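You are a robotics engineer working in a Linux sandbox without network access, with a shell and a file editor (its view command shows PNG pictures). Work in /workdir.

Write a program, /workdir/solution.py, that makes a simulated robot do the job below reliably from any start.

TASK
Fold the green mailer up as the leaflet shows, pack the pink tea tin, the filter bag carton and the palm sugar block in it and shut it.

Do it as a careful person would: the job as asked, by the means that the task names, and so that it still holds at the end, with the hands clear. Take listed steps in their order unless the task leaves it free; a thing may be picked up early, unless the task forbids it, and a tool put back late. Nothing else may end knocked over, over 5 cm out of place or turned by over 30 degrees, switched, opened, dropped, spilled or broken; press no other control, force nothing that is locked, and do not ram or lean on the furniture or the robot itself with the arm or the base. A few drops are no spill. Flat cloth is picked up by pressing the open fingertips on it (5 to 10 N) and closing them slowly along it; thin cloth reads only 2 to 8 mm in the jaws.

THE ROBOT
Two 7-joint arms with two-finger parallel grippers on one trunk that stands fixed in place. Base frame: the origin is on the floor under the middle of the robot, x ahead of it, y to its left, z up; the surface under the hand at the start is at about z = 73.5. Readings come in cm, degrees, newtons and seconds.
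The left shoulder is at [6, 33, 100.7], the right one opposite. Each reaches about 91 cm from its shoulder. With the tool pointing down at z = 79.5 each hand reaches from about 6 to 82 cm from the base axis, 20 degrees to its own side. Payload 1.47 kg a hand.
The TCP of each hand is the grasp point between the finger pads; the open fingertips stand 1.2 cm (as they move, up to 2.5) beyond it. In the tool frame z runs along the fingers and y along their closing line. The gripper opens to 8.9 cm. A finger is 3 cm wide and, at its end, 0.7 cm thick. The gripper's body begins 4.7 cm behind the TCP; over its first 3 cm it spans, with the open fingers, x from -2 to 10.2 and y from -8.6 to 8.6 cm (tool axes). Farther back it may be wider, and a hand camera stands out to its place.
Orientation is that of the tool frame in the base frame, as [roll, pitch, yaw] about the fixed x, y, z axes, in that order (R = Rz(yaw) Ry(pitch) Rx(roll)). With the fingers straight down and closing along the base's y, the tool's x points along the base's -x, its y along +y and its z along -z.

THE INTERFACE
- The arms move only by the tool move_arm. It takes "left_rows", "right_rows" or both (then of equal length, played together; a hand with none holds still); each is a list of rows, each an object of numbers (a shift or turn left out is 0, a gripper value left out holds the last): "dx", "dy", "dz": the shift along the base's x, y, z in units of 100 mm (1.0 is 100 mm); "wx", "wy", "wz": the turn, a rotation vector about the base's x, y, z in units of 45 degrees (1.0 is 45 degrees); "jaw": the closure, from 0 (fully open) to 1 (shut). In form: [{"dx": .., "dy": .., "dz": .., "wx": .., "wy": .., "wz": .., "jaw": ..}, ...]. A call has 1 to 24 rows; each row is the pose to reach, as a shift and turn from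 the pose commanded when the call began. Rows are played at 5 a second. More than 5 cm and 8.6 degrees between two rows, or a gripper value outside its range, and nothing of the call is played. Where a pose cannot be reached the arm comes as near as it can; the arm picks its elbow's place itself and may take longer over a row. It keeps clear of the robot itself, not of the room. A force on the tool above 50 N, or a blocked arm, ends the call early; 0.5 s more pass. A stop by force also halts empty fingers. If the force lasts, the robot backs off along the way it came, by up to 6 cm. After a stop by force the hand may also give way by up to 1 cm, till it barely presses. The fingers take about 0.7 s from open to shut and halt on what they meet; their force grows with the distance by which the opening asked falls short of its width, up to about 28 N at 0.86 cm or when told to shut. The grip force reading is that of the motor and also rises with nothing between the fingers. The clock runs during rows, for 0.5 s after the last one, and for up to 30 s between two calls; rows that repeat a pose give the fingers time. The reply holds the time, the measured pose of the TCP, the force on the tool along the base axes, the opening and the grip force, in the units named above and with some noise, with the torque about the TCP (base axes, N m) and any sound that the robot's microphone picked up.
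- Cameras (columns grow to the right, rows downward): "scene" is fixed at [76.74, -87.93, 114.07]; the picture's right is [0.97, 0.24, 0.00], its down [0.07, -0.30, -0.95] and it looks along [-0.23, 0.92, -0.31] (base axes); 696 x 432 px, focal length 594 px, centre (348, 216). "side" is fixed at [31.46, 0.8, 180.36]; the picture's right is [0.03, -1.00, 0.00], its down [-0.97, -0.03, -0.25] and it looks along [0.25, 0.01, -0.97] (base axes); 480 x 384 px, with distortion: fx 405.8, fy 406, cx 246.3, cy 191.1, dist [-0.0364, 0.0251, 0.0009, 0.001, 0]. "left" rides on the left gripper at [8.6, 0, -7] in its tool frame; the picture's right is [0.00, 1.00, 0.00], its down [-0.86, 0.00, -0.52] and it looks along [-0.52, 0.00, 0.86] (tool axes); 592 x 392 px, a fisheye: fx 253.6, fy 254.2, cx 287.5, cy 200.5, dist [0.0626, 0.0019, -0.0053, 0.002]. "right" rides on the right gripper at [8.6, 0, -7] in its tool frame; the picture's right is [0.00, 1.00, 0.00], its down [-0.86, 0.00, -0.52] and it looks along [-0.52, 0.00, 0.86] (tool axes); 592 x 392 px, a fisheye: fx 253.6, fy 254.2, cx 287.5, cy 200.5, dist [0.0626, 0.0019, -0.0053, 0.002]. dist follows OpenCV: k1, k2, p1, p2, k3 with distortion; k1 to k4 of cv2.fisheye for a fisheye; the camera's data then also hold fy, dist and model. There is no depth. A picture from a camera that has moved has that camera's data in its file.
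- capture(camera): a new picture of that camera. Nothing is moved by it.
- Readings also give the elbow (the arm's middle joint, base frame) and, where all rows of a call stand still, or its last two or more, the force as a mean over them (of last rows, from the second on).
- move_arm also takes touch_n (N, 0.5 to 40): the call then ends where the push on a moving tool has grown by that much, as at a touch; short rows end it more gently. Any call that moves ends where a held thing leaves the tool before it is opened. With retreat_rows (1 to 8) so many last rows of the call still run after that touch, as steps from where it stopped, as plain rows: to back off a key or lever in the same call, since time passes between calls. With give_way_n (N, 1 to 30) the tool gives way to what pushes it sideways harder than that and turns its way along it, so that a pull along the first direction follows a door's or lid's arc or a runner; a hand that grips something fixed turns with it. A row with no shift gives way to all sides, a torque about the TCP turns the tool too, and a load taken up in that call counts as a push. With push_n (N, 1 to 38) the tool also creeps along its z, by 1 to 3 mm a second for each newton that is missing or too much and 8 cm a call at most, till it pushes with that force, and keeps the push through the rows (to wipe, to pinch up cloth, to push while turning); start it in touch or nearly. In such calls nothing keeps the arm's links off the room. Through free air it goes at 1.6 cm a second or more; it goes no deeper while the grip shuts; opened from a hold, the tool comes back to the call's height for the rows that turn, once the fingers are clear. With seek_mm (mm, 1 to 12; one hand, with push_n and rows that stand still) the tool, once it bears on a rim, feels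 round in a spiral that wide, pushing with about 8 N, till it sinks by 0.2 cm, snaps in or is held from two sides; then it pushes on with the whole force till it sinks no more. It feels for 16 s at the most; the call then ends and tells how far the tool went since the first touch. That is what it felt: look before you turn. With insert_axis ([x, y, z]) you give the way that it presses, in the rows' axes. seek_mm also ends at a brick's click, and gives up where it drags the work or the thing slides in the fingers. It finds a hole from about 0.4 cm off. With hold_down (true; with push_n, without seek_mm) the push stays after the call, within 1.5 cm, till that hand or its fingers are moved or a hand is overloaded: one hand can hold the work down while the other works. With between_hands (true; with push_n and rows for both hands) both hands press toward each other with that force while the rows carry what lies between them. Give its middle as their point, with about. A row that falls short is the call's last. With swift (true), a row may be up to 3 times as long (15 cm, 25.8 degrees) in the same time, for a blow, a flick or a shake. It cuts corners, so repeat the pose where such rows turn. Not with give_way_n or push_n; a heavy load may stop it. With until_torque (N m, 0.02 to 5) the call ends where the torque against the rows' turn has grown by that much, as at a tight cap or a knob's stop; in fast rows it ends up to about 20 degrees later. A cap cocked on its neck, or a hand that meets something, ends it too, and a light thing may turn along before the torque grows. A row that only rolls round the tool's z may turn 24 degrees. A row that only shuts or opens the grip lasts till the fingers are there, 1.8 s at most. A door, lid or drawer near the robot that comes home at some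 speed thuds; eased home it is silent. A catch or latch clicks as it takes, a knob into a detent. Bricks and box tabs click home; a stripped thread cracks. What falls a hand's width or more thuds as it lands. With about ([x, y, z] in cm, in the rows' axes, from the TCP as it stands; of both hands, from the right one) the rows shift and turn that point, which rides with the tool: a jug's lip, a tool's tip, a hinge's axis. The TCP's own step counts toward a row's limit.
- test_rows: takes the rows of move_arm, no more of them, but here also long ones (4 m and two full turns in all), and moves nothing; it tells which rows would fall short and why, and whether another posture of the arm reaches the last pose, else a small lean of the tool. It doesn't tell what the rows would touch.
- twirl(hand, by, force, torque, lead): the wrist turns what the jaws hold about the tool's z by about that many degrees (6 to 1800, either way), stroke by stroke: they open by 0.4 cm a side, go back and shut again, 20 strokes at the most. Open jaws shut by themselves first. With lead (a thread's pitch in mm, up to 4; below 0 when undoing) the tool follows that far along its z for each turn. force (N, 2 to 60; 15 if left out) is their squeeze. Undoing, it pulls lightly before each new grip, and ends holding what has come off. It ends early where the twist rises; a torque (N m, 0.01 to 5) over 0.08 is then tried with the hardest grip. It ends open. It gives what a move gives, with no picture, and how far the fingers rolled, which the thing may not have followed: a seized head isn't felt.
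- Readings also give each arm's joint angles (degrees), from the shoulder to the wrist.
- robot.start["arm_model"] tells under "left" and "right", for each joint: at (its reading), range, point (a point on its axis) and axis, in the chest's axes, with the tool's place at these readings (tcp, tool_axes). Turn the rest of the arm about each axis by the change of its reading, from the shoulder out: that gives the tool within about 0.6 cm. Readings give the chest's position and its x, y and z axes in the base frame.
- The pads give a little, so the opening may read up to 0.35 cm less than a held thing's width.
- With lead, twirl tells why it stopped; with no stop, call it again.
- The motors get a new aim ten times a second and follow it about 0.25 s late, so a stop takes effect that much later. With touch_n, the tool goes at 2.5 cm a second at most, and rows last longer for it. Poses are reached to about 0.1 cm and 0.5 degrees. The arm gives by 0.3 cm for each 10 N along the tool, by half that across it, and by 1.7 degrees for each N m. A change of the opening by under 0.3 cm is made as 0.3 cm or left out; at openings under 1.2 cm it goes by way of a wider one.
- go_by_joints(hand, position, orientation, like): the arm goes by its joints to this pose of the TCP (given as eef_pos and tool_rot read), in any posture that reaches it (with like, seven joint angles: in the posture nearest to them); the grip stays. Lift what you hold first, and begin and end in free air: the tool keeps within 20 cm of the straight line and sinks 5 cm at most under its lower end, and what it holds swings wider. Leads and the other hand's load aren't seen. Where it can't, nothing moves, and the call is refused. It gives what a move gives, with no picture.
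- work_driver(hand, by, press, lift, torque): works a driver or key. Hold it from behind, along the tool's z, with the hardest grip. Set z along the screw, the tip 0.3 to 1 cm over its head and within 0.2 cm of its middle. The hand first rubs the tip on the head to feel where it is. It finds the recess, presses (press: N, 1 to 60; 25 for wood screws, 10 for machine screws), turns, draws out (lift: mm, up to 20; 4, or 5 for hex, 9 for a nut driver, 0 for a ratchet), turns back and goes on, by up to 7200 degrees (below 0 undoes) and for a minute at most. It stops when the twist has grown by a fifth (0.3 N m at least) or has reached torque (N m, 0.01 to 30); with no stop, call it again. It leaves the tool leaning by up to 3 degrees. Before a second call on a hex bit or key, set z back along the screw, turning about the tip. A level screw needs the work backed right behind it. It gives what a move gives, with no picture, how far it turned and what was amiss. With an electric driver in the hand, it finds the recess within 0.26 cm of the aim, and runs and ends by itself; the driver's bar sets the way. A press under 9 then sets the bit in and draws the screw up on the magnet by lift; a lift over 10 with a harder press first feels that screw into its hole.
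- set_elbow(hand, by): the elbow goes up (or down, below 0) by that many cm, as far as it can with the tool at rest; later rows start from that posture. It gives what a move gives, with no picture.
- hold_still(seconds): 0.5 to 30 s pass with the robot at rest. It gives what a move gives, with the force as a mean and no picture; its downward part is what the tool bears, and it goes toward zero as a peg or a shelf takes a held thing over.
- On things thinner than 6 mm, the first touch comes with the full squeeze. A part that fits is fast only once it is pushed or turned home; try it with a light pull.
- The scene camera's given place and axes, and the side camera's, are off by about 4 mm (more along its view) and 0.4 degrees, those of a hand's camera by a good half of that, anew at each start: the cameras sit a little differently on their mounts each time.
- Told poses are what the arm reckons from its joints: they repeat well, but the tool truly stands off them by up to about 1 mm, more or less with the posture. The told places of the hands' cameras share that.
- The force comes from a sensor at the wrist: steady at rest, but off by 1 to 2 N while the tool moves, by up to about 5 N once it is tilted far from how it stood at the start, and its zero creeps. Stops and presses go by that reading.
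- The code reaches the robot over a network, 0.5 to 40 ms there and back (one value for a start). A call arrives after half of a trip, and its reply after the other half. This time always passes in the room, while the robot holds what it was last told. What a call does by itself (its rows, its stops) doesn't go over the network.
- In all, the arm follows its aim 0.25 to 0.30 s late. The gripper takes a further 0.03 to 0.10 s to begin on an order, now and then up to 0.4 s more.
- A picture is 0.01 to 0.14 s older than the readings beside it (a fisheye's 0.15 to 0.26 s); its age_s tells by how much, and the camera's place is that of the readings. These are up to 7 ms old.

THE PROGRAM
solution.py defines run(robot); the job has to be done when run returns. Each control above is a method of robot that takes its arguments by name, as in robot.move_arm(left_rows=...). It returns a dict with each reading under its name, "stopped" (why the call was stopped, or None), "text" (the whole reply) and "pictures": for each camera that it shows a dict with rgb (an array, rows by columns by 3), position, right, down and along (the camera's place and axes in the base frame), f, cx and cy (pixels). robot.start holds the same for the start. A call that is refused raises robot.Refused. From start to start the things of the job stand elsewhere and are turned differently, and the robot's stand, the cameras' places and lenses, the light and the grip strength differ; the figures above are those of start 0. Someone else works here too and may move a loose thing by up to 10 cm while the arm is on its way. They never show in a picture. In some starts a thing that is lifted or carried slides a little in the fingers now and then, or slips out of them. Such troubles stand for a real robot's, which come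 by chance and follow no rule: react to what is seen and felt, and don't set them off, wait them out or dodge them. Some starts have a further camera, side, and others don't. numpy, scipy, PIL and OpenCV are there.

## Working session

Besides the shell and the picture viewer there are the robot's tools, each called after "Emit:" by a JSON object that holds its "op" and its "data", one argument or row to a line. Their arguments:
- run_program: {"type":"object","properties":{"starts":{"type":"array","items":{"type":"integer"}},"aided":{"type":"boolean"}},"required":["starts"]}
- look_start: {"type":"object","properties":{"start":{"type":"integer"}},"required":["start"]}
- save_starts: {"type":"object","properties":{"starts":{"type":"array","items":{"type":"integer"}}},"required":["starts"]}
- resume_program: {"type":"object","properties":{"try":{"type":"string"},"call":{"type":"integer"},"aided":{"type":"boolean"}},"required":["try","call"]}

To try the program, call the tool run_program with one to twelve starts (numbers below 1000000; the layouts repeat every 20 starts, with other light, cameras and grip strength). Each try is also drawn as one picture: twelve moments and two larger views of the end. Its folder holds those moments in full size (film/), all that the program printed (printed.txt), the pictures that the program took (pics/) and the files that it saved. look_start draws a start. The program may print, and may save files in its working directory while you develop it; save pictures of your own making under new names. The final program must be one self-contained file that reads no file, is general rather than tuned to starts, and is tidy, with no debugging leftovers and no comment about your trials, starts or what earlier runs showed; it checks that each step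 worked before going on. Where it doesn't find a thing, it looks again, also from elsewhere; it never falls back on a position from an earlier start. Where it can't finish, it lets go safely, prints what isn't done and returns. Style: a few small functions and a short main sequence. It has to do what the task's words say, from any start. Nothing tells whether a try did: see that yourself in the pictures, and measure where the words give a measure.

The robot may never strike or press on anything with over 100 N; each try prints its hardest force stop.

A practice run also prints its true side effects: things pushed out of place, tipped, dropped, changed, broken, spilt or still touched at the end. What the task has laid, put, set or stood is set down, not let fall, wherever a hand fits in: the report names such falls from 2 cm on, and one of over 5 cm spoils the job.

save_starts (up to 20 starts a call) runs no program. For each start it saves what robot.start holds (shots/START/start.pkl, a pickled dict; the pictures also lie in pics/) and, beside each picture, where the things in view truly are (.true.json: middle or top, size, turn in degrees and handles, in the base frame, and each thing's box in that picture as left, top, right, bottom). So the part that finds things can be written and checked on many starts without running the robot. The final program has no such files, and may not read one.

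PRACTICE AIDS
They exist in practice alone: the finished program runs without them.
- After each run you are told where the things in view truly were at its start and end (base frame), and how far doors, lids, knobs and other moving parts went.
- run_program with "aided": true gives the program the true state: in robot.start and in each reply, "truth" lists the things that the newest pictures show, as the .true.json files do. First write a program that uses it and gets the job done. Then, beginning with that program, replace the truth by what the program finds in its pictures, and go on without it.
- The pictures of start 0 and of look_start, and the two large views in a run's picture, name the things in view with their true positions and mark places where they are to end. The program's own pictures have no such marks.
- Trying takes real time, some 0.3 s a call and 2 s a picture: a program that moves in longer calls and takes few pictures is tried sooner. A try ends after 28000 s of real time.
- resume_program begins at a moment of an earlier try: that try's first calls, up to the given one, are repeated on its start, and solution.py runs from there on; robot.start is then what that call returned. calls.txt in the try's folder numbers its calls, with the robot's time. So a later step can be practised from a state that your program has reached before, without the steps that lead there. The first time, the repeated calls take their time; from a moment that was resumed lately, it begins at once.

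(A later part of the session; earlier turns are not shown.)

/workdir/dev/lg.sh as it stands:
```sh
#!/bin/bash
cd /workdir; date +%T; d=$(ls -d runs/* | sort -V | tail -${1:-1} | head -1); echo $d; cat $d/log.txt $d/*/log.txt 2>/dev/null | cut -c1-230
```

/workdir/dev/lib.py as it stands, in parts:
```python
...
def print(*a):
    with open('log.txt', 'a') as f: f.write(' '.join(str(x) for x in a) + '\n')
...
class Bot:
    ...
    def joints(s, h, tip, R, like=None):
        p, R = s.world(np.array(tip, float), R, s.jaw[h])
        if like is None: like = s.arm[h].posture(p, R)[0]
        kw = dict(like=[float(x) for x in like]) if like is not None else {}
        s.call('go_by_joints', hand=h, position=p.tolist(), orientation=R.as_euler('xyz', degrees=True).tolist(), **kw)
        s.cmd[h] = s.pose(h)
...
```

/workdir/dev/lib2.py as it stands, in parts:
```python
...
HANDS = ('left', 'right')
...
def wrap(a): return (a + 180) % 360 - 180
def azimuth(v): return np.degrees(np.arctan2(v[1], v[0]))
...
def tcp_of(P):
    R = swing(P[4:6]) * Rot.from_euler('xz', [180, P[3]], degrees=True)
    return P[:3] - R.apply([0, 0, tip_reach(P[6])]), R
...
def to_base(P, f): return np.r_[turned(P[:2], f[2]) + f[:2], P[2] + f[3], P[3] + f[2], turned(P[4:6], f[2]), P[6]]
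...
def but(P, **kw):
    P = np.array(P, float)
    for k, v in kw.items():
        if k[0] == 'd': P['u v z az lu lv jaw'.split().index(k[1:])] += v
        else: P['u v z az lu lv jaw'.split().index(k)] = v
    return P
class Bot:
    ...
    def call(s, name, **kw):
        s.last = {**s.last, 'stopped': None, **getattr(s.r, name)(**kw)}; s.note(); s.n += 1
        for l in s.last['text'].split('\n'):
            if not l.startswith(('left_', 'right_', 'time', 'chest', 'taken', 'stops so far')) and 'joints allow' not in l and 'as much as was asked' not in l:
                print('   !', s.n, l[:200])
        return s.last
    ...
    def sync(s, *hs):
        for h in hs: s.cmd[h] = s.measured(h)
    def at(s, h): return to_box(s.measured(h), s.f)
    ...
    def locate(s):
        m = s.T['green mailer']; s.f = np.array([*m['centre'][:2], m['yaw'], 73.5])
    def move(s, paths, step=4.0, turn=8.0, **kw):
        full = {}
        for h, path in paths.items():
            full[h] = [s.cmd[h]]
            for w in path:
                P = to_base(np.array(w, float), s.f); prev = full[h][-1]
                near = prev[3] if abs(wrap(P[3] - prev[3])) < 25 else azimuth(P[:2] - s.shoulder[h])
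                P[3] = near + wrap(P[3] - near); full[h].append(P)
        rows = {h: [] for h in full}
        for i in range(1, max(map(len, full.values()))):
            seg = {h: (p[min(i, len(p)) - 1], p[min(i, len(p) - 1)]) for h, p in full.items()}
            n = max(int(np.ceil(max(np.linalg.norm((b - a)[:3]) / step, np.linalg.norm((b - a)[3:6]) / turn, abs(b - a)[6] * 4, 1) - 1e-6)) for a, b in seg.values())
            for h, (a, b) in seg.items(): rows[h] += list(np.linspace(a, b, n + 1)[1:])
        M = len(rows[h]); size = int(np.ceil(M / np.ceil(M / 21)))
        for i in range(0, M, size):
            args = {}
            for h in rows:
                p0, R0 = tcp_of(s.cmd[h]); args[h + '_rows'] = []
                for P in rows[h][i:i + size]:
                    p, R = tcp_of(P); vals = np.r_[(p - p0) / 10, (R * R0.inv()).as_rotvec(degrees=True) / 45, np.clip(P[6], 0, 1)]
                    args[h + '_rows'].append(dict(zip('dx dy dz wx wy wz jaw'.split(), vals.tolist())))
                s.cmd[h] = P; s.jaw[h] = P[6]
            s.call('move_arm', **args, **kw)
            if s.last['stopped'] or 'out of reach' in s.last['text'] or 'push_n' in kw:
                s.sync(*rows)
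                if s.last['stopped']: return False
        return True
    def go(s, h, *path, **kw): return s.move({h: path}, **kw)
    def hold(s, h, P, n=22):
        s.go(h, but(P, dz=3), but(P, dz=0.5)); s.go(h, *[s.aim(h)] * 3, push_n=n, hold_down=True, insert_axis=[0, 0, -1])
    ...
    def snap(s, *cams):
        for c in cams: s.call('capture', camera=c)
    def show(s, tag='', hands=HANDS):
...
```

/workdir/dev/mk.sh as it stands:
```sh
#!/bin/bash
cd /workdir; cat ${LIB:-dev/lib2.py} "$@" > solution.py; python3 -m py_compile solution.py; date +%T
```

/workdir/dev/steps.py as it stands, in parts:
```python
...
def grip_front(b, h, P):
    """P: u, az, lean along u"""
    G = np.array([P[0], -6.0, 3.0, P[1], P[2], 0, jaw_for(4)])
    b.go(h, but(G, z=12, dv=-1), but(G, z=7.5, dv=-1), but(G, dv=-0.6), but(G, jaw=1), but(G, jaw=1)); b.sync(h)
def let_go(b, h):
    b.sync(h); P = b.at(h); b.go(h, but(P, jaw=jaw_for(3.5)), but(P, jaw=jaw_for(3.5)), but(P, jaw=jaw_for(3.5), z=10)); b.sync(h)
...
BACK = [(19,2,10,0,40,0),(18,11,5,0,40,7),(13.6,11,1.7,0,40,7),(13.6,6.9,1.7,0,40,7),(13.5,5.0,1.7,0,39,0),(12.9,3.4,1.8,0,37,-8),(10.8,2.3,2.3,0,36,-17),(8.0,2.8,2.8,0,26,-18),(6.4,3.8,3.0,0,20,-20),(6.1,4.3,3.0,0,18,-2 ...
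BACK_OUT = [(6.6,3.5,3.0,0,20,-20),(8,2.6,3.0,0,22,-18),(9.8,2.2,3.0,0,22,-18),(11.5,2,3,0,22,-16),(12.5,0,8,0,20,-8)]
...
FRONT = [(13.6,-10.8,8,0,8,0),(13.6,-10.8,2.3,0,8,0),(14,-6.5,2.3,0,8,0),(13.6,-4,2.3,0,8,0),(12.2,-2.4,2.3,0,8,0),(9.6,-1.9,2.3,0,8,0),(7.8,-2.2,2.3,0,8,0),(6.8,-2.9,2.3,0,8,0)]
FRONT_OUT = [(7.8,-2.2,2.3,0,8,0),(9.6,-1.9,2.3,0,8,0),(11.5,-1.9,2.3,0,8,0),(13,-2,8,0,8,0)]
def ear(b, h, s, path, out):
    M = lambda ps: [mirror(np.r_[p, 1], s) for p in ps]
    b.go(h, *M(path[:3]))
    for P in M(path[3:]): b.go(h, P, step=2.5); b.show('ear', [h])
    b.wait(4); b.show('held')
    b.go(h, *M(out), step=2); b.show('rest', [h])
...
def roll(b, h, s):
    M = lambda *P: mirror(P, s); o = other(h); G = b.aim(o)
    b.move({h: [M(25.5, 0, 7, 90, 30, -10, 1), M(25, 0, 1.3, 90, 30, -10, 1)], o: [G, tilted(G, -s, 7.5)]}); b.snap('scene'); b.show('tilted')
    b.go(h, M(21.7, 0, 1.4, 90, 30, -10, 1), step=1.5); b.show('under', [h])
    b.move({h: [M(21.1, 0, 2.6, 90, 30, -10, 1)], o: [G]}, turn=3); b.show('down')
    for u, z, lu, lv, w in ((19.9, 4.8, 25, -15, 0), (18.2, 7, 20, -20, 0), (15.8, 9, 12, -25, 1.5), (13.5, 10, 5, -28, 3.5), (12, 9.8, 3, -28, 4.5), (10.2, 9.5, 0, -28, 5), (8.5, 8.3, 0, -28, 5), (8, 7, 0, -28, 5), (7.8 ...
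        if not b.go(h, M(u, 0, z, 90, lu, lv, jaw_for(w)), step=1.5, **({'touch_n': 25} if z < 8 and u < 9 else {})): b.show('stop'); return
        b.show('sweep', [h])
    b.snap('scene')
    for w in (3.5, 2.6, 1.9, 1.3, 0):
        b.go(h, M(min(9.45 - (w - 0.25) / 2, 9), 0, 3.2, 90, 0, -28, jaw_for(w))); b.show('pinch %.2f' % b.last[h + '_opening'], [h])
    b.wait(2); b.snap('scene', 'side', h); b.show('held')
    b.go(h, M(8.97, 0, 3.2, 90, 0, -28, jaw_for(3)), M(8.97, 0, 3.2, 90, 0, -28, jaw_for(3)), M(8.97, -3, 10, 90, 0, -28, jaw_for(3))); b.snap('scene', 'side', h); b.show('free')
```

View /tmp/m.png

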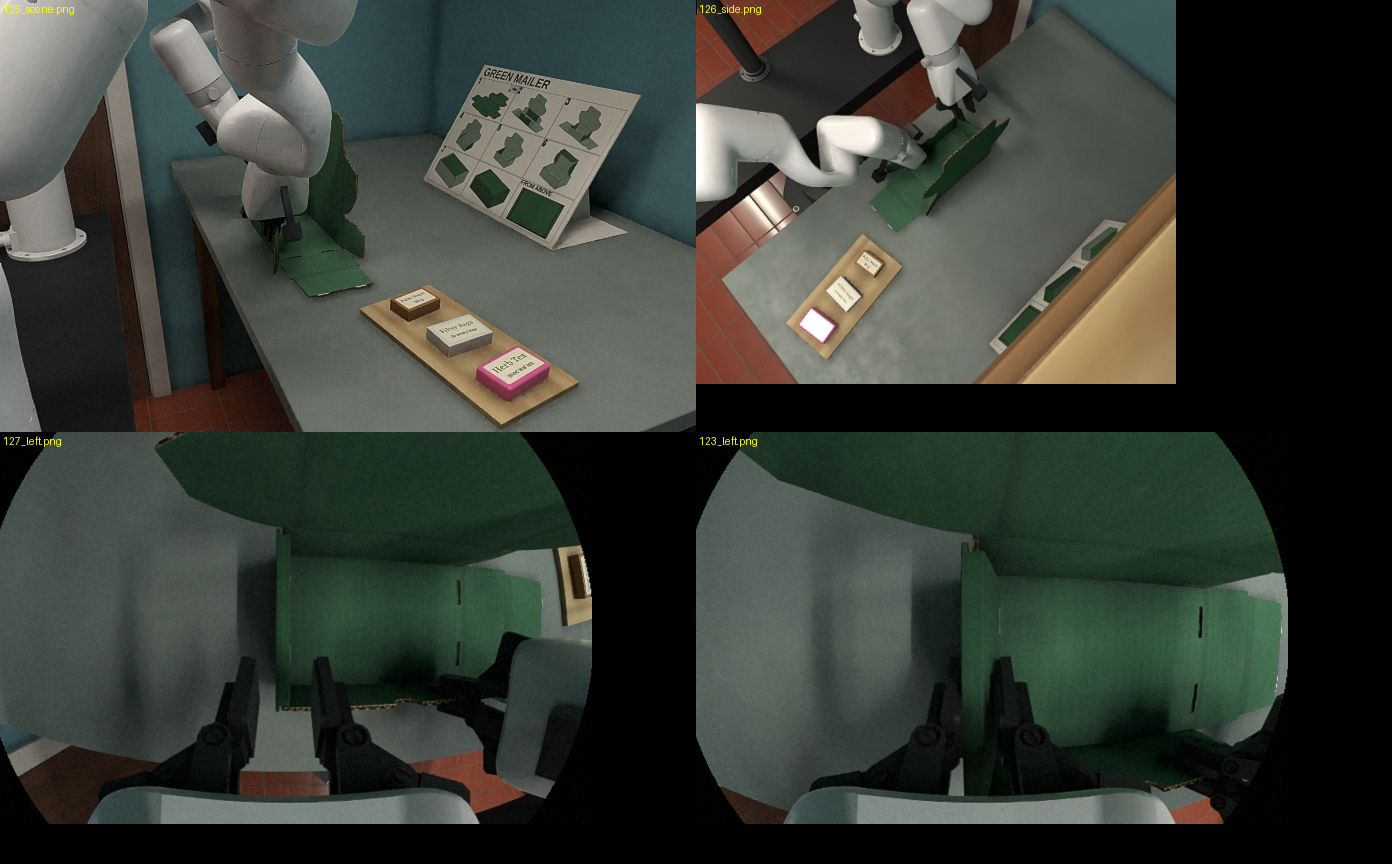

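```bash
cd /workdir
cat > dev/e14.py <<'E'
def run(robot):
    b = Bot(robot); b.snap('side'); b.locate()
    let_go(b, 'right'); b.move({'right': [[16, -4, 14, 0, 25, 0, 1]], 'left': [[-9, -6, 13, 135, -15, -10, 0.5]]}); b.snap('side'); b.locate()
    grip_front(b, 'left', (-4, 180, -25)); b.show('held'); b.snap('scene'); b.locate()
    ear(b, 'right', 1, BACK, BACK_OUT); ear(b, 'right', 1, FRONT, FRONT_OUT); b.snap('scene', 'side')
    b.locate(); roll(b, 'right', 1)
E
dev/mk.sh dev/steps.py dev/e14.py
```

```text
16:04:21
```

Emit:
{"op": "resume_program", "data": {
  "try": "033_start16",
  "call": 104,
  "aided": true
}}

```text
start 16: the program ran to its end; ended at 236 s after 55 calls; force stops 0; side effects: none; picture: runs/034_start16/film.png
truly, at the start (base frame, cm): green mailer middle [50.2, 12.3, 73.6], turned 1.0 degrees; pink tea tin middle [57.5, -29.0, 75.4], turned 13.0 degrees; green mailer inside top [50.2, 12.7, 73.8], turned 1.0 degrees; filter bag carton middle [56.1, -20.1, 75.3], turned 4.0 degrees; palm sugar block middle [54.7, -11.2, 75.3], turned 12.0 degrees; order board middle [56.1, -20.1, 73.9], turned 9.0 degrees; green mailer left outer wall middle [37.7, 12.0, 73.6], turned to -0.0 degrees (shut 90.0, open 0.0); green mailer left wall top middle [34.2, 11.9, 73.6], turned to -0.0 degrees (shut 90.0, open 0.0); green mailer left inner wall middle [30.8, 11.9, 73.6], turned to -0.0 degrees (shut 90.0, open 0.0); green mailer left back ear middle [38.4, 21.0, 73.6], turned to 0.0 degrees (shut 90.0, open 0.0); green mailer left front ear middle [38.8, 3.1, 73.6], turned to -0.0 degrees (shut 90.0, open 0.0); green mailer front wall middle [50.4, 3.3, 73.6], turned to 0.0 degrees (shut 90.0, open 0.0); green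 mailer back wall middle [50.0, 21.4, 73.6], turned to -0.0 degrees (shut 90.0, open 0.0); green mailer right front ear middle [62.0, 3.7, 73.6], turned to -0.0 degrees (shut 90.0, open 0.0); green mailer left lid wing middle [39.3, 30.1, 73.6], turned to 0.0 degrees (shut 90.0, open 0.0); green mailer lid middle [49.8, 30.3, 73.6], turned to -0.0 degrees (shut 90.0, open 0.0)
truly, at the end (base frame, cm): green mailer middle [45.7, 31.7, 73.7], turned -104.0 degrees; pink tea tin middle [57.5, -29.0, 75.4], turned 13.0 degrees; green mailer inside top [46.1, 31.6, 73.8], turned -104.0 degrees; filter bag carton middle [56.1, -20.1, 75.3], turned 4.0 degrees; palm sugar block middle [54.7, -11.2, 75.3], turned 12.0 degrees; green mailer right outer wall middle [42.7, 19.6, 73.6], turned to -0.0 degrees (shut 90.0, open 0.0); green mailer right front ear middle [36.2, 22.3, 76.7], turned to -23.6 degrees (shut 90.0, open 0.0); green mailer right back ear middle [49.2, 18.9, 76.7], turned to -11.7 degrees (shut 90.0, open 0.0); green mailer right wall top middle [41.8, 16.2, 73.7], turned to 0.4 degrees (shut 90.0, open 0.0); green mailer right lid wing middle [48.9, 20.0, 85.8], turned to 1.5 degrees (shut 90.0, open 0.0); green mailer right inner wall middle [41.0, 12.8, 73.7], turned to 0.3 degrees (shut 90.0, open 0.0); green mailer lid middle [51.5, 30.2, 85.7], turned to 0.9 degrees (shut 90.0, open 0.0); green mailer tuck flap middle [51.5, 30.3, 94.2], turned to 0.8 degrees (shut 90.0, open 0.0); green mailer front wall middle [40.0, 33.1, 76.8], turned to 90.0 degrees (shut 90.0, open 0.0); green mailer back wall middle [51.5, 30.3, 76.8], turned to 89.1 degrees (shut 90.0, open 0.0); green mailer left wall top middle [47.9, 40.4, 80.0], turned to 80.4 degrees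 (shut 90.0, open 0.0)
truly, parts that move: green mailer left outer wall turns from 90 (shut) to 0 (open) degrees: -0 at the start, -0 to 90.4 on the way, 89.6 at the end; green mailer left wall top turns from 90 (shut) to 0 (open) degrees: -0 at the start, -0 to 98.5 on the way, 80.4 at the end; green mailer left inner wall turns from 90 (shut) to 0 (open) degrees: -0 at the start, -5 to 98.9 on the way, 98.9 at the end; green mailer left back ear turns from 90 (shut) to 0 (open) degrees: 0 at the start, -16.5 to 152.5 on the way, 89.5 at the end; green mailer left front ear turns from 90 (shut) to 0 (open) degrees: -0 at the start, -23.9 to 151.9 on the way, 89.5 at the end; green mailer front wall turns from 90 (shut) to 0 (open) degrees: 0 at the start, 0 to 90.5 on the way, 90 at the end; green mailer back wall turns from 90 (shut) to 0 (open) degrees: -0 at the start, -0 to 92 on the way, 89.1 at the end; green mailer right front ear turns from 90 (shut) to 0 (open) degrees: -0 at the start, -23.9 to -0 on the way, -23.6 at the end
```

```bash
cd /workdir && dev/lg.sh | cut -c1-190
```

```text
16:06:15
runs/034_start16
   ! 5 left hand out of reach, approached as far as the arm can: row 4 (row 4: joint 6, 7 at its end (1 is at the shoulder); short by 0.7 cm and 7.0 degrees)
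#5 174s held: L[-6.41,-6.59,12.33] F[1.1,0.9,0.1] R[15.86,-3.98,13.96] F[0.1,-0.0,0.1] | box 0.0,0.0,0.0 y0 | FW=90.0 LBE=89.5 LFE=89.5 LIW=98.9 LLW=1.2 LOW=89.6 LWT=80.3 RFE=-23.6
#8 178s ear: R[13.66,7.02,1.72] F[0.1,0.2,0.0] | box -0.3,-0.5,0.0 y-4 | FW=90.0 LFE=89.5 LIW=98.9 LLW=1.2 LOW=89.6 LWT=80.3 RBE=-11.0
#9 179s ear: R[13.41,5.03,1.73] F[-0.1,-0.1,-0.2] | box -0.7,-1.2,0.0 y-9 | FW=90.0 LFE=89.5 LIW=98.9 LLW=1.2 LOW=89.6 LWT=80.3 RBE=-10.8
#10 180s ear: R[12.78,3.47,1.74] F[0.2,-0.0,-0.1] | box -1.1,-1.9,0.0 y-14 | FW=90.0 LFE=89.5 LIW=98.9 LOW=89.6 LWT=80.3 RBE=-11.4
#11 181s ear: R[10.70,2.33,2.24] F[0.1,0.2,-0.2] | box -2.5,-2.5,0.0 y-19 | BW=88.6 FW=90.0 LFE=89.5 LWT=80.3 RBE=-11.6
#12 182s ear: R[7.92,2.88,2.77] F[0.2,0.2,-0.6] | box -7.2,-2.2,0.1 y-17 | BW=88.8 FW=90.0 LFE=89.5 LWT=80.3 RBE=-11.7 RLW=1.2
#13 184s ear: R[6.25,3.75,2.92] F[0.1,-0.0,-0.1] | box -10.1,-2.0,0.1 y-14 | BW=89.0 FW=90.0 LWT=80.4 RBE=-11.7 RFE=-23.6 RLW=1.5
#14 185s ear: R[6.00,4.35,2.99] F[0.5,0.6,0.4] | box -10.7,-2.0,0.1 y-14 | BW=89.1 FW=90.0 LWT=80.4 RBE=-11.7 RFE=-23.6 RLW=1.5
#15 189s held: L[-6.40,-6.58,12.34] F[0.6,0.5,0.1] R[5.97,4.24,2.96] F[0.0,0.1,-0.2] | box -10.8,-2.0,0.1 y-14 | BW=89.1 FW=90.0 LWT=80.4 RBE=-11.7 RFE=-23.6 RLW=1.5
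#16 192s rest: R[12.42,0.02,7.93] F[-0.1,0.1,-0.1] | box -10.8,-2.0,0.1 y-14 | BW=89.1 FW=90.0 LWT=80.4 RBE=-11.7 RFE=-23.6 RLW=1.5
#18 196s ear: R[13.54,-3.99,2.34] F[0.3,0.2,0.3] | box -10.8,-2.0,0.1 y-14 | BW=89.1 FW=90.0 LWT=80.4 RBE=-11.7 RFE=-23.6 RLW=1.5
#19 196s ear: R[12.14,-2.40,2.33] F[0.2,-0.0,-0.1] | box -10.8,-2.0,0.1 y-14 | BW=89.1 FW=90.0 LWT=80.4 RBE=-11.7 RFE=-23.6 RLW=1.5
#20 197s ear: R[9.53,-1.92,2.30] F[0.0,0.1,0.0] | box -10.8,-2.0,0.1 y-14 | BW=89.1 FW=90.0 LWT=80.4 RBE=-11.7 RFE=-23.6 RLW=1.5
#21 198s ear: R[7.75,-2.12,2.28] F[0.2,0.2,-0.1] | box -10.8,-2.0,0.1 y-14 | BW=89.1 FW=90.0 LWT=80.4 RBE=-11.7 RFE=-23.6 RLW=1.5
#22 199s ear: R[6.73,-2.85,2.28] F[0.2,0.1,0.2] | box -10.8,-2.0,0.1 y-14 | BW=89.1 FW=90.0 LWT=80.4 RBE=-11.7 RFE=-23.6 RLW=1.5
#23 203s held: L[-6.37,-6.59,12.35] F[0.5,0.9,0.1] R[6.70,-2.89,2.28] F[0.1,0.1,0.0] | box -10.8,-2.0,0.1 y-14 | BW=89.1 FW=90.0 LWT=80.4 RBE=-11.7 RFE=-23.6 RLW=1.5
#24 205s rest: R[12.94,-1.98,8.00] F[0.2,-0.2,0.0] | box -10.8,-2.0,0.1 y-14 | BW=89.1 FW=90.0 LWT=80.4 RBE=-11.7 RFE=-23.6 RLW=1.5
#28 208s tilted: L[3.62,-3.38,14.17] F[1.3,1.4,0.1] R[24.89,0.05,1.25] F[0.2,0.1,-0.1] | box -0.0,0.0,0.1 y0 | BW=89.1 FW=90.0 LWT=80.4 RBE=-11.7 RFE=-23.6 RLW=1.5
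#29 210s under: R[21.63,0.09,1.38] F[0.0,0.3,0.0] | box -0.0,0.0,0.1 y0 | BW=89.1 FW=90.0 LWT=80.4 RBE=-11.7 RFE=-23.6 RLW=1.5
#30 211s down: L[5.43,-3.37,12.34] F[0.5,0.9,0.2] R[21.00,0.07,2.62] F[0.1,-0.2,-0.3] | box -0.0,0.0,0.1 y0 | BW=89.1 FW=90.0 LWT=80.4 RBE=-11.7 RFE=-23.6 RLW=1.5
#31 212s sweep: R[19.89,0.12,4.81] F[0.5,0.0,-0.5] | box -0.0,0.0,0.1 y0 | BW=89.1 FW=90.0 LWT=80.4 RBE=-11.7 RFE=-23.6 RLW=1.5
#32 213s sweep: R[18.15,0.05,7.04] F[0.1,0.2,-0.1] | box -0.0,0.0,0.1 y0 | BW=89.1 FW=90.0 LWT=80.4 RBE=-11.7 RFE=-23.6 RLW=1.5
   ! 33 right hand out of reach, approached as far as the arm can: row 1 (row 1: the arm would meet the other arm; short by 1.1 cm and 3.0 degrees)
#33 214s sweep: R[18.10,-0.02,6.97] F[-0.2,-0.0,-0.2] | box -0.0,0.0,0.1 y0 | BW=89.1 FW=90.0 LWT=80.4 RBE=-11.7 RFE=-23.6 RLW=1.5
   ! 34 right hand out of reach, approached as far as the arm can: row 1 (row 1: the arm would meet the other arm; short by 1.5 cm and 4.0 degrees)
#34 215s sweep: R[18.13,-0.04,7.03] F[-0.0,0.0,-0.2] | box -0.0,0.0,0.1 y0 | BW=89.1 FW=90.0 LWT=80.4 RBE=-11.7 RFE=-23.6 RLW=1.5
   ! 35 right hand out of reach, approached as far as the arm can: row 1 (row 1: the arm would meet the other arm; short by 1.5 cm and 4.0 degrees)
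#35 216s sweep: R[18.16,-0.07,7.12] F[-0.1,-0.1,0.0] | box -0.0,0.0,0.1 y0 | BW=89.1 FW=90.0 LWT=80.4 RBE=-11.7 RFE=-23.6 RLW=1.5
   ! 36 right hand out of reach, approached as far as the arm can: row 1 (row 1: the arm would meet the other arm; short by 1.5 cm and 4.0 degrees)
#36 217s sweep: R[18.18,-0.10,7.18] F[-0.0,0.0,-0.2] | box -0.0,0.0,0.1 y0 | BW=89.1 FW=90.0 LWT=80.4 RBE=-11.7 RFE=-23.6 RLW=1.5
   ! 37 right hand out of reach, approached as far as the arm can: row 1 (row 1: the arm would meet the other arm; short by 1.5 cm and 3.0 degrees)
#37 218s sweep: R[18.18,-0.10,7.18] F[-0.1,-0.0,-0.2] | box -0.0,0.0,0.1 y0 | BW=89.1 FW=90.0 LWT=80.4 RBE=-11.7 RFE=-23.6 RLW=1.5
   ! 38 right hand out of reach, approached as far as the arm can: row 1 (row 1: the arm would meet the other arm; short by 1.6 cm and 3.0 degrees)
#38 219s sweep: R[18.18,-0.10,7.18] F[-0.1,-0.1,-0.1] | box -0.0,0.0,0.1 y0 | BW=89.1 FW=90.0 LWT=80.4 RBE=-11.7 RFE=-23.6 RLW=1.5
   ! 39 right hand out of reach, approached as far as the arm can: row 1 (row 1: the arm would meet the other arm; short by 1.6 cm and 3.0 degrees)
#39 220s sweep: R[18.18,-0.10,7.18] F[-0.0,0.1,-0.2] | box -0.0,0.0,0.1 y0 | BW=89.1 FW=90.0 LWT=80.4 RBE=-11.7 RFE=-23.6 RLW=1.5
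   ! 40 right hand out of reach, approached as far as the arm can: row 1 (row 1: the arm would meet the other arm; short by 1.5 cm and 3.0 degrees)
#40 220s sweep: R[18.17,-0.09,7.16] F[-0.2,-0.0,-0.2] | box -0.0,0.0,0.1 y0 | BW=89.1 FW=90.0 LWT=80.4 RBE=-11.7 RFE=-23.6 RLW=1.5
   ! 41 right hand out of reach, approached as far as the arm can: row 7 (row 7: the arm would meet the other arm; short by 1.4 cm and 2.0 degrees)
#41 227s sweep: R[10.66,0.39,3.67] F[13.1,1.2,-2.9] | box -0.0,0.0,0.1 y0 | BW=89.1 FW=90.0 LWT=80.4 RBE=-11.7 RFE=-23.6 RLW=1.5
   ! 43 right hand out of reach, approached as far as the arm can: row 1 (row 1: the arm would meet the other arm; short by 3.1 cm and 6.0 degrees)
#43 227s pinch 3.12: R[10.60,0.40,3.69] F[11.8,1.6,-2.2] | box -0.0,0.0,0.1 y0 | BW=89.1 FW=90.0 LWT=80.4 RBE=-11.7 RFE=-23.6 RLW=1.5
   ! 44 right hand out of reach, approached as far as the arm can: row 1 (row 1: the arm would meet the other arm; short by 2.6 cm and 6.0 degrees)
#44 229s pinch 2.28: R[10.48,0.40,3.67] F[11.4,1.1,-1.4] | box -0.0,0.0,0.1 y0 | BW=89.1 FW=90.0 LWT=80.4 RBE=-11.7 RFE=-23.6 RLW=1.5
   ! 45 right hand out of reach, approached as far as the arm can: row 1 (row 1: the arm would meet the other arm; short by 2.2 cm and 6.0 degrees)
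#45 230s pinch 1.60: R[10.46,0.36,3.64] F[11.3,0.7,-1.5] | box -0.0,0.0,0.1 y0 | BW=89.1 FW=90.0 LWT=80.4 RBE=-11.7 RFE=-23.6 RLW=1.5
   ! 46 right hand out of reach, approached as far as the arm can: row 1 (row 1: the arm would meet the other arm; short by 1.9 cm and 6.0 degrees)
#46 231s pinch 1.08: R[10.45,0.41,3.65] F[11.7,0.9,-0.8] | box -0.0,0.0,0.1 y0 | BW=89.1 FW=90.0 LWT=80.4 RBE=-11.7 RFE=-23.6 RLW=1.5
   ! 47 right hand out of reach, approached as far as the arm can: row 1 (row 1: the arm would meet the other arm; short by 1.8 cm and 6.0 degrees)
#47 232s pinch 0.00: R[10.44,0.36,3.68] F[11.2,1.1,-1.1] | box -0.0,0.0,0.1 y0 | BW=89.1 FW=90.0 LWT=80.4 RBE=-11.7 RFE=-23.6 RLW=1.5
#51 234s held: L[4.92,-3.39,12.44] F[-10.5,-0.1,1.1] R[10.44,0.36,3.68] F[11.2,1.0,-1.1] | box -0.0,0.0,0.1 y0 | BW=89.1 FW=90.0 LWT=80.4 RBE=-11.7 RFE=-23.6 RLW=1.5
   ! 52 right hand out of reach, approached as far as the arm can: row 1 (row 1: the arm would meet the other arm; short by 0.9 cm and 3.0 degrees)
#55 236s free: L[4.94,-3.40,12.44] F[-10.3,-0.4,1.1] R[10.51,0.40,3.70] F[10.8,1.3,-1.3] | box -0.0,0.0,0.1 y0 | BW=89.1 FW=90.0 LWT=80.4 RBE=-11.7 RFE=-23.6 RLW=1.5
```

```bash
cd /workdir && grep -n "class Arm" -A60 dev/lib.py | head -110; python3 - <<'E'
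import pickle
s=pickle.load(open('shots/16/start.pkl','rb'))
m=s['arm_model']
for h in m:
    print(h)
    a=m[h]
    print(a if not isinstance(a,dict) else {k:a[k] for k in a})
E
```

```text
21:class Arm:
22-    """Kinematics of one arm in the base frame."""
23-    def __init__(s, start, h):
24-        m = start['arm_model'][h]; C = np.array(start['chest axes']).T; c = np.array(start['chest position'])
25-        s.at = np.radians(m['at']); s.lim = np.radians(m['range'])
26-        s.pt = np.array(m['point']) @ C.T + c; s.ax = np.array(m['axis']) @ C.T
27-        s.ax /= np.linalg.norm(s.ax, axis=1)[:, None]
28-        s.tcp = C @ m['tcp'] + c; s.R = Rot.from_matrix(C @ np.array(m['tool_axes']).T).as_matrix()
29-    def fk(s, q):
30-        R = np.eye(3); t = np.zeros(3); pts = []; axs = []
31-        for p, a, d in zip(s.pt, s.ax, q - s.at):
32-            pts.append(R @ p + t); axs.append(R @ a)
33-            J = cv2.Rodrigues(a * d)[0]; t = t + R @ (p - J @ p); R = R @ J
34-        return R @ s.tcp + t, R @ s.R, np.array(pts), np.array(axs)
35-    def ik(s, p, R, q, rest=None, n=60):
36-        q = np.array(q, float); Rm = R.as_matrix()
37-        for i in range(n):
38-            t, M, pts, axs = s.fk(q)
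39-            e = np.r_[(p - t) / 30, cv2.Rodrigues(Rm @ M.T)[0].ravel()]
40-            J = np.vstack([np.cross(axs, t - pts).T / 30, axs.T])
41-            P = J.T @ np.linalg.inv(J @ J.T + 1e-4 * np.eye(6))
42-            dq = P @ e
43-            if rest is not None and i < n - 15: dq += 0.3 * (np.eye(7) - P @ J) @ ((rest - q) * [0, 0, 1, 0, 0, 0, 0])
44-            elif np.abs(e).max() < 1e-4: break
45-            q = np.clip(q + dq * min(1, 0.4 / max(np.abs(dq).max(), 1e-9)), s.lim[:, 0], s.lim[:, 1])
46-        return q, np.linalg.norm(e)
47-    def posture(s, p, R):
48-        """Elbow-up joint angles (degrees) for a pose, and how far they miss it."""
49-        sg = s.ax[0, 2]; al = np.arctan2(*(p - s.pt[0])[1::-1]); x = R.apply([1, 0, 0])
50-        j7 = (-sg * (np.arctan2(x[1], x[0]) - al) + np.pi) % (2 * np.pi) - np.pi
51-        q0 = np.array([sg * al, 0.3, 0, 1.7, 0, 1.3, j7])
52-        q, e = s.ik(p, R, q0, q0)
53-        return np.degrees(q), e
54-class Bot:
55-    """Poses are (tip point, rotation, jaw) in the box frame."""
56-    def __init__(s, robot):
57-        s.r = robot; s.last = robot.start; s.T = {}; s.note()
58-        s.cmd = {h: s.pose(h) for h in HANDS}
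59-        s.jaw = {h: jaw_for(s.last[h + '_opening']) for h in HANDS}
60-        s.o = np.zeros(3); s.Q = Rot.identity(); s.n = 0
61-        s.arm = {h: Arm(robot.start, h) for h in HANDS} if 'arm_model' in robot.start else None
62-    def note(s):
63-        s.fresh = set()
64-        for t in s.last.get('truth') or []:
65-            k = t['name'].replace('green mailer ', ''); s.T[k] = t; s.fresh.add(k)
66-    def call(s, name, **kw):
67-        s.last = {**s.last, 'stopped': None, **getattr(s.r, name)(**kw)}; s.note(); s.n += 1
68-        for l in s.last['text'].split('\n'):
69-            if not l.startswith(('left_', 'right_', 'time', 'chest', 'taken', 'stops so far')) and 'joints allow' not in l: print('   !', s.n, l.replace('the force on the tool changed by as much as was asked','touch').replace('; the commanded pose now lies on the row\'s line, as far along as the tool got','')[:230])
70-        return s.last
71-    def pose(s, h):
72-        return np.array(s.last[h + '_eef_pos'], float), Rot.from_euler('xyz', s.last[h + '_tool_rot'], degrees=True)
73-    def box_from_truth(s):
74-        m = s.T['green mailer']; s.o = np.array([*m['centre'][:2], 73.5]); s.Q = Rot.from_euler('z', m['yaw'], degrees=True)
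75-    def world(s, tip, R, jaw):
76-        R = s.Q * R
77-        return s.o + s.Q.apply(tip) - R.apply([0, 0, tip_reach(jaw)]), R
78-    def local(s, h, cmd=False):
79-        p, R = s.cmd[h] if cmd else s.pose(h)
80-        return s.Q.inv().apply(p + R.apply([0, 0, tip_reach(s.jaw[h])]) - s.o), s.Q.inv() * R, s.jaw[h]
81-    def force(s, h): return s.Q.inv().apply(s.last[h + '_force'])
left
{'at': [61.25, -24.56, -22.92, 120.89, -9.35, 82.02, -138.5], 'range': [[-175.0, 175.0], [-116.0, 118.0], [-175.0, 175.0], [-3.0, 181.0], [-175.0, 175.0], [-95.0, 178.0], [-175.0, 175.0]], 'point': [[6.0, 33.0, 0.0], [6.0, 33.0, 0.0], [0.14, 43.68, 26.65], [4.05, 40.8, 28.66], [31.07, 18.56, 31.49], [31.07, 18.56, 31.49], [36.76, 13.51, 21.8]], 'axis': [[0.0, 0.0, -1.0], [0.8768, 0.4809, 0.0], [0.1999, -0.3644, -0.9095], [0.6372, 0.7535, -0.1619], [-0.7414, 0.6567, 0.1384], [0.6629, 0.7487, -0.0009], [0.0003, 0.001, 1.0]], 'slides': [False, False, False, False, False, False, False], 'tcp': [36.76, 13.5, 6.82], 'tool_axes': [[-1.0, 0.0004, 0.0003], [0.0004, 1.0, -0.001], [-0.0003, -0.001, -1.0]]}
right
{'at': [-64.5, 29.96, 89.58, 108.64, -31.39, 73.69, -145.26], 'range': [[-175.0, 175.0], [-116.0, 118.0], [-175.0, 175.0], [-3.0, 181.0], [-175.0, 175.0], [-95.0, 178.0], [-175.0, 175.0]], 'point': [[6.0, -33.0, 0.0], [6.0, -33.0, 0.0], [12.3, -46.21, 25.39], [17.05, -43.98, 25.37], [47.9, -27.52, 22.12], [47.9, -27.52, 22.12], [54.16, -23.19, 12.42]], 'axis': [[0.0, 0.0, 1.0], [0.9026, 0.4305, 0.0], [0.215, -0.4507, 0.8664], [-0.3663, 0.7852, 0.4993], [0.7891, 0.5465, -0.2804], [-0.5695, 0.822, -0.0007], [0.0009, -0.0003, -1.0]], 'slides': [False, False, False, False, False, False, False], 'tcp': [54.17, -23.19, -2.56], 'tool_axes': [[-1.0, 0.0004, -0.0009], [0.0004, 1.0, -0.0003],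 [0.0009, -0.0003, -1.0]]}
```

View /workdir/runs/034_start16/film.png

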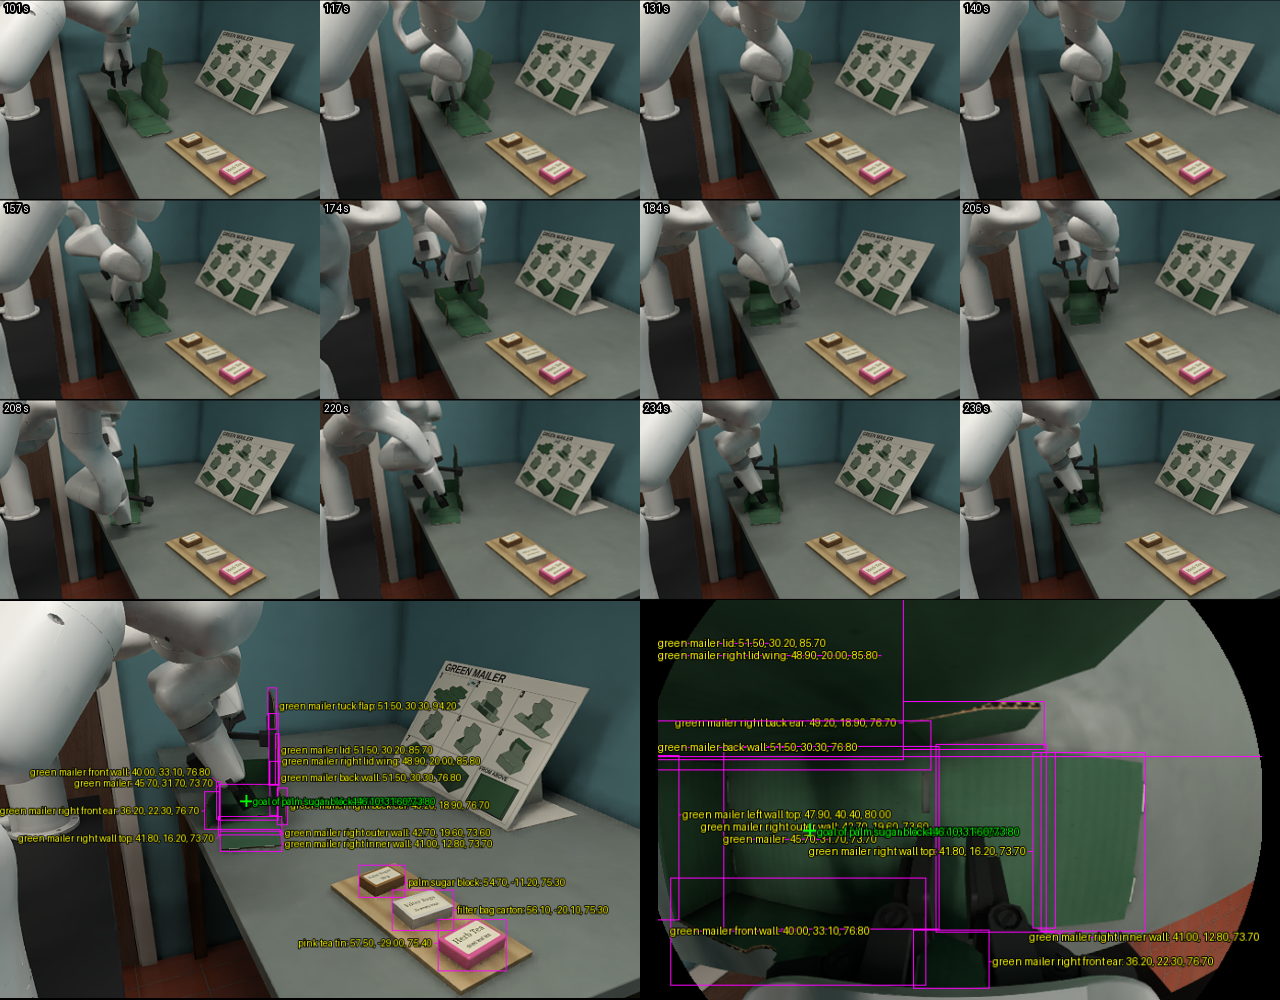

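```bash
cd /workdir && python3 - <<'E'
import re
s=open('dev/lib2.py').read()
s=s.replace("""            if s.last['stopped'] or 'out of reach' in s.last['text'] or 'push_n' in kw:""","""            if 'out of reach' in s.last['text']:
                s.joints()
                if s.strict: raise Stop()
            if s.last['stopped'] or 'out of reach' in s.last['text'] or 'push_n' in kw:""")
s=s.replace("class Bot:\n","class Stop(Exception): pass\nclass Bot:\n    strict = True\n    def joints(s): print('   q', *[(h[0], [round(x) for x in s.last[h + '_joint angles']]) for h in HANDS])\n")
s+="""def run(robot):
    b = Bot(robot)
    try: main(b)
    except Stop: b.snap('scene', 'side'); b.show('STOP')
"""
open('dev/lib2.py','w').write(s)
E
cat > dev/e14.py <<'E'
def main(b):
    b.snap('side'); b.locate(); b.joints()
    let_go(b, 'right'); b.move({'right': [[16, -4, 14, 0, 25, 0, 1]], 'left': [[-9, -6, 13, 135, -15, -10, 0.5]]}); b.snap('side'); b.locate(); b.joints()
    b.call('set_elbow', hand='left', by=30); b.joints(); print(b.last['left_elbow'])
    grip_front(b, 'left', (-4, 180, -25)); b.show('held'); b.joints()
E
dev/mk.sh dev/steps.py dev/e14.py
```

```text
16:06:54
```

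Emit:
{"op": "resume_program", "data": {
  "try": "033_start16",
  "call": 104,
  "aided": true
}}

```text
start 16: the program ran to its end; ended at 175 s after 8 calls; force stops 0; side effects: none; picture: runs/035_start16/film.png
truly, at the start (base frame, cm): green mailer middle [50.2, 12.3, 73.6], turned 1.0 degrees; pink tea tin middle [57.5, -29.0, 75.4], turned 13.0 degrees; green mailer inside top [50.2, 12.7, 73.8], turned 1.0 degrees; filter bag carton middle [56.1, -20.1, 75.3], turned 4.0 degrees; palm sugar block middle [54.7, -11.2, 75.3], turned 12.0 degrees; order board middle [56.1, -20.1, 73.9], turned 9.0 degrees; green mailer left outer wall middle [37.7, 12.0, 73.6], turned to -0.0 degrees (shut 90.0, open 0.0); green mailer left wall top middle [34.2, 11.9, 73.6], turned to -0.0 degrees (shut 90.0, open 0.0); green mailer left inner wall middle [30.8, 11.9, 73.6], turned to -0.0 degrees (shut 90.0, open 0.0); green mailer left back ear middle [38.4, 21.0, 73.6], turned to 0.0 degrees (shut 90.0, open 0.0); green mailer left front ear middle [38.8, 3.1, 73.6], turned to -0.0 degrees (shut 90.0, open 0.0); green mailer front wall middle [50.4, 3.3, 73.6], turned to 0.0 degrees (shut 90.0, open 0.0); green mailer back wall middle [50.0, 21.4, 73.6], turned to -0.0 degrees (shut 90.0, open 0.0); green mailer right front ear middle [62.0, 3.7, 73.6], turned to -0.0 degrees (shut 90.0, open 0.0); green mailer left lid wing middle [39.3, 30.1, 73.6], turned to 0.0 degrees (shut 90.0, open 0.0); green mailer lid middle [49.8, 30.3, 73.6], turned to -0.0 degrees (shut 90.0, open 0.0)
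truly, at the end (base frame, cm): green mailer middle [47.7, 20.9, 73.6], turned -90.0 degrees; pink tea tin middle [57.5, -29.0, 75.4], turned 13.0 degrees; green mailer inside top [48.1, 20.9, 73.8], turned -90.0 degrees; filter bag carton middle [56.1, -20.1, 75.3], turned 4.0 degrees; palm sugar block middle [54.7, -11.2, 75.3], turned 12.0 degrees; green mailer left wall top middle [47.7, 29.9, 80.0], turned to 80.3 degrees (shut 90.0, open 0.0); green mailer right lid wing middle [54.0, 10.4, 85.8], turned to 0.1 degrees (shut 90.0, open 0.0); green mailer left inner wall middle [47.7, 29.5, 77.0], turned to 98.9 degrees (shut 90.0, open 0.0); green mailer left outer wall middle [47.7, 30.2, 76.8], turned to 89.6 degrees (shut 90.0, open 0.0); green mailer front wall middle [41.8, 20.9, 76.8], turned to 90.0 degrees (shut 90.0, open 0.0); green mailer left lid wing middle [54.0, 31.4, 85.8], turned to 1.2 degrees (shut 90.0, open 0.0); green mailer right front ear middle [40.7, 9.5, 76.7], turned to -23.6 degrees (shut 90.0, open 0.0); green mailer lid middle [54.0, 20.9, 85.7], turned to 0.5 degrees (shut 90.0, open 0.0); green mailer left back ear middle [51.1, 29.9, 76.8], turned to 89.5 degrees (shut 90.0, open 0.0); green mailer tuck flap middle [54.2, 20.9, 94.2], turned to 0.8 degrees (shut 90.0, open 0.0); green mailer right wall top middle [47.7, 4.9, 73.7], turned to 0.4 degrees (shut 90.0, open 0.0)
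truly, parts that move: green mailer left outer wall turns from 90 (shut) to 0 (open) degrees: -0 at the start, -0 to 89.6 on the way, 89.6 at the end; green mailer left wall top turns from 90 (shut) to 0 (open) degrees: -0 at the start, -0 to 80.3 on the way, 80.3 at the end; green mailer left inner wall turns from 90 (shut) to 0 (open) degrees: -0 at the start, -0 to 98.9 on the way, 98.9 at the end; green mailer left back ear turns from 90 (shut) to 0 (open) degrees: 0 at the start, 0 to 89.5 on the way, 89.5 at the end; green mailer left front ear turns from 90 (shut) to 0 (open) degrees: -0 at the start, -0 to -0 on the way, -0 at the end; green mailer front wall turns from 90 (shut) to 0 (open) degrees: 0 at the start, 0 to 90 on the way, 90 at the end; green mailer back wall turns from 90 (shut) to 0 (open) degrees: -0 at the start, -0 to 87.9 on the way, 87.9 at the end; green mailer right front ear turns from 90 (shut) to 0 (open) degrees: -0 at the start, -23.6 to -0 on the way, -23.6 at the end
```

```bash
cd /workdir && dev/lg.sh | cut -c1-190
```

```text
16:07:17
runs/035_start16
   q ('l', [-83, -28, 69, 151, -102, -32, 104]) ('r', [16, 38, 36, 114, -10, 16, 142])
   q ('l', [-117, -37, 88, 133, -117, -67, 160]) ('r', [-20, 14, 61, 127, 14, 30, 118])
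   ! 5 left hand out of reach, approached as far as the arm can: row 1
   q ('l', [-120, -20, 98, 130, -131, -54, 172]) ('r', [-20, 14, 61, 127, 14, 30, 118])
[15.79, 26.3, 127.98]
   ! 6 left hand out of reach, approached as far as the arm can: row 4 (row 4: joint 6, 7 at its end (1 is at the shoulder); short by 0.7 cm and 7.0 degrees)
   q ('l', [-122, -64, 85, 132, -102, -94, 175]) ('r', [-20, 14, 61, 127, 14, 30, 118])
#8 175s STOP: L[-6.36,-6.58,12.30] F[0.9,0.8,-0.1] R[15.92,-3.98,13.96] F[0.0,0.0,-0.1] | box 0.0,0.0,0.0 y0 | FW=90.0 LBE=89.5 LIW=98.9 LLW=1.2 LOW=89.6 LWT=80.3 RFE=-23.6
```

```bash
cd /workdir
python3 - <<'E'
s=open('dev/lib2.py').read()
s=s.replace("    def hold(s, h, P, n=22):","""    def rise(s, *hs, z=30):
        s.sync(*hs); s.move({h: [but(s.at(h), z=z)] for h in hs})
    def enter(s, h, P, z=30):
        P = to_base(but(P, z=z, lu=0, lv=0, jaw=s.jaw[h]), s.f); p, R = tcp_of(P); sg = -1 if h == 'left' else 1
        al = azimuth(P[:2] - s.shoulder[h])
        s.call('go_by_joints', hand=h, position=p.tolist(), orientation=R.as_euler('xyz', degrees=True).tolist(), like=[sg * al, 0, 0, 110, 0, 75, float(-sg * wrap(P[3] - al))])
        s.sync(h)
    def hold(s, h, P, n=22):""")
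open('dev/lib2.py','w').write(s)
E
cat > dev/e14.py <<'E'
def main(b):
    b.snap('side'); b.locate(); b.joints()
    let_go(b, 'right'); b.rise('left', 'right'); b.show('up'); b.joints()
    b.enter('right', [18, -4, 0, 0, 0, 0, 1]); b.show('in'); b.joints()
    b.enter('left', [-8, -7, 0, 180, 0, 0, 1]); b.show('in'); b.joints(); b.snap('side'); b.locate()
    grip_front(b, 'left', (-4, 180, -25)); b.show('held'); b.snap('scene'); b.locate(); b.joints()
    ear(b, 'right', 1, BACK, BACK_OUT); b.joints(); ear(b, 'right', 1, FRONT, FRONT_OUT); b.snap('scene', 'side'); b.joints()
    b.locate(); roll(b, 'right', 1); b.joints()
E
sed -i "s/    for P in M(path\[3:\]): b.go(h, P, step=2.5); b.show('ear', \[h\])/    b.go(h, *M(path[3:]), step=2.5)/" dev/steps.py
sed -i "s/        b.show('sweep', \[h\])/        if z < 8 and u < 9: b.show('sweep', [h])/" dev/steps.py
dev/mk.sh dev/steps.py dev/e14.py
```

```text
16:08:04
```

Emit:
{"op": "resume_program", "data": {
  "try": "033_start16",
  "call": 104,
  "aided": true
}}

```text
start 16: the program ran to its end; ended at 230 s after 47 calls; force stops 0; side effects: mailer front is still touched; picture: runs/036_start16/film.png
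truly, at the start (base frame, cm): green mailer middle [50.2, 12.3, 73.6], turned 1.0 degrees; pink tea tin middle [57.5, -29.0, 75.4], turned 13.0 degrees; green mailer inside top [50.2, 12.7, 73.8], turned 1.0 degrees; filter bag carton middle [56.1, -20.1, 75.3], turned 4.0 degrees; palm sugar block middle [54.7, -11.2, 75.3], turned 12.0 degrees; order board middle [56.1, -20.1, 73.9], turned 9.0 degrees; green mailer left outer wall middle [37.7, 12.0, 73.6], turned to -0.0 degrees (shut 90.0, open 0.0); green mailer left wall top middle [34.2, 11.9, 73.6], turned to -0.0 degrees (shut 90.0, open 0.0); green mailer left inner wall middle [30.8, 11.9, 73.6], turned to -0.0 degrees (shut 90.0, open 0.0); green mailer left back ear middle [38.4, 21.0, 73.6], turned to 0.0 degrees (shut 90.0, open 0.0); green mailer left front ear middle [38.8, 3.1, 73.6], turned to -0.0 degrees (shut 90.0, open 0.0); green mailer front wall middle [50.4, 3.3, 73.6], turned to 0.0 degrees (shut 90.0, open 0.0); green mailer back wall middle [50.0, 21.4, 73.6], turned to -0.0 degrees (shut 90.0, open 0.0); green mailer right front ear middle [62.0, 3.7, 73.6], turned to -0.0 degrees (shut 90.0, open 0.0); green mailer left lid wing middle [39.3, 30.1, 73.6], turned to 0.0 degrees (shut 90.0, open 0.0); green mailer lid middle [49.8, 30.3, 73.6], turned to -0.0 degrees (shut 90.0, open 0.0)
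truly, at the end (base frame, cm): green mailer middle [47.7, 20.9, 73.7], turned -90.0 degrees; pink tea tin middle [57.5, -29.0, 75.4], turned 13.0 degrees; green mailer inside top [48.1, 20.9, 73.8], turned -90.0 degrees; filter bag carton middle [56.1, -20.1, 75.3], turned 4.0 degrees; palm sugar block middle [54.7, -11.2, 75.3], turned 12.0 degrees; green mailer front wall middle [41.8, 20.9, 76.8], turned to 89.8 degrees (shut 90.0, open 0.0); green mailer right wall top middle [47.7, 11.9, 80.0], turned to 74.9 degrees (shut 90.0, open 0.0); green mailer left inner wall middle [47.6, 29.6, 77.0], turned to 98.8 degrees (shut 90.0, open 0.0); green mailer left wall top middle [47.6, 30.0, 80.0], turned to 80.4 degrees (shut 90.0, open 0.0); green mailer left outer wall middle [47.6, 30.3, 76.8], turned to 89.6 degrees (shut 90.0, open 0.0); green mailer right front ear middle [44.4, 11.9, 76.7], turned to 89.5 degrees (shut 90.0, open 0.0); green mailer right inner wall middle [47.7, 12.7, 77.1], turned to 96.6 degrees (shut 90.0, open 0.0); green mailer right outer wall middle [47.7, 11.6, 76.8], turned to 89.2 degrees (shut 90.0, open 0.0); green mailer left back ear middle [51.0, 30.0, 76.8], turned to 89.5 degrees (shut 90.0, open 0.0); green mailer right lid wing middle [54.2, 10.4, 85.7], turned to -1.4 degrees (shut 90.0, open 0.0); green mailer right back ear middle [51.1, 11.9, 76.8], turned to 89.5 degrees (shut 90.0, open 0.0)
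truly, parts that move: green mailer left outer wall turns from 90 (shut) to 0 (open) degrees: -0 at the start, -0 to 89.6 on the way, 89.6 at the end; green mailer left wall top turns from 90 (shut) to 0 (open) degrees: -0 at the start, -0 to 80.4 on the way, 80.4 at the end; green mailer left inner wall turns from 90 (shut) to 0 (open) degrees: -0 at the start, -0 to 98.9 on the way, 98.8 at the end; green mailer left back ear turns from 90 (shut) to 0 (open) degrees: 0 at the start, 0 to 89.5 on the way, 89.5 at the end; green mailer left front ear turns from 90 (shut) to 0 (open) degrees: -0 at the start, -0 to 89.5 on the way, 89.5 at the end; green mailer front wall turns from 90 (shut) to 0 (open) degrees: 0 at the start, 0 to 90.1 on the way, 89.8 at the end; green mailer back wall turns from 90 (shut) to 0 (open) degrees: -0 at the start, -0 to 88.1 on the way, 88 at the end; green mailer right front ear turns from 90 (shut) to 0 (open) degrees: -0 at the start, -23.6 to 152.1 on the way, 89.5 at the end
```

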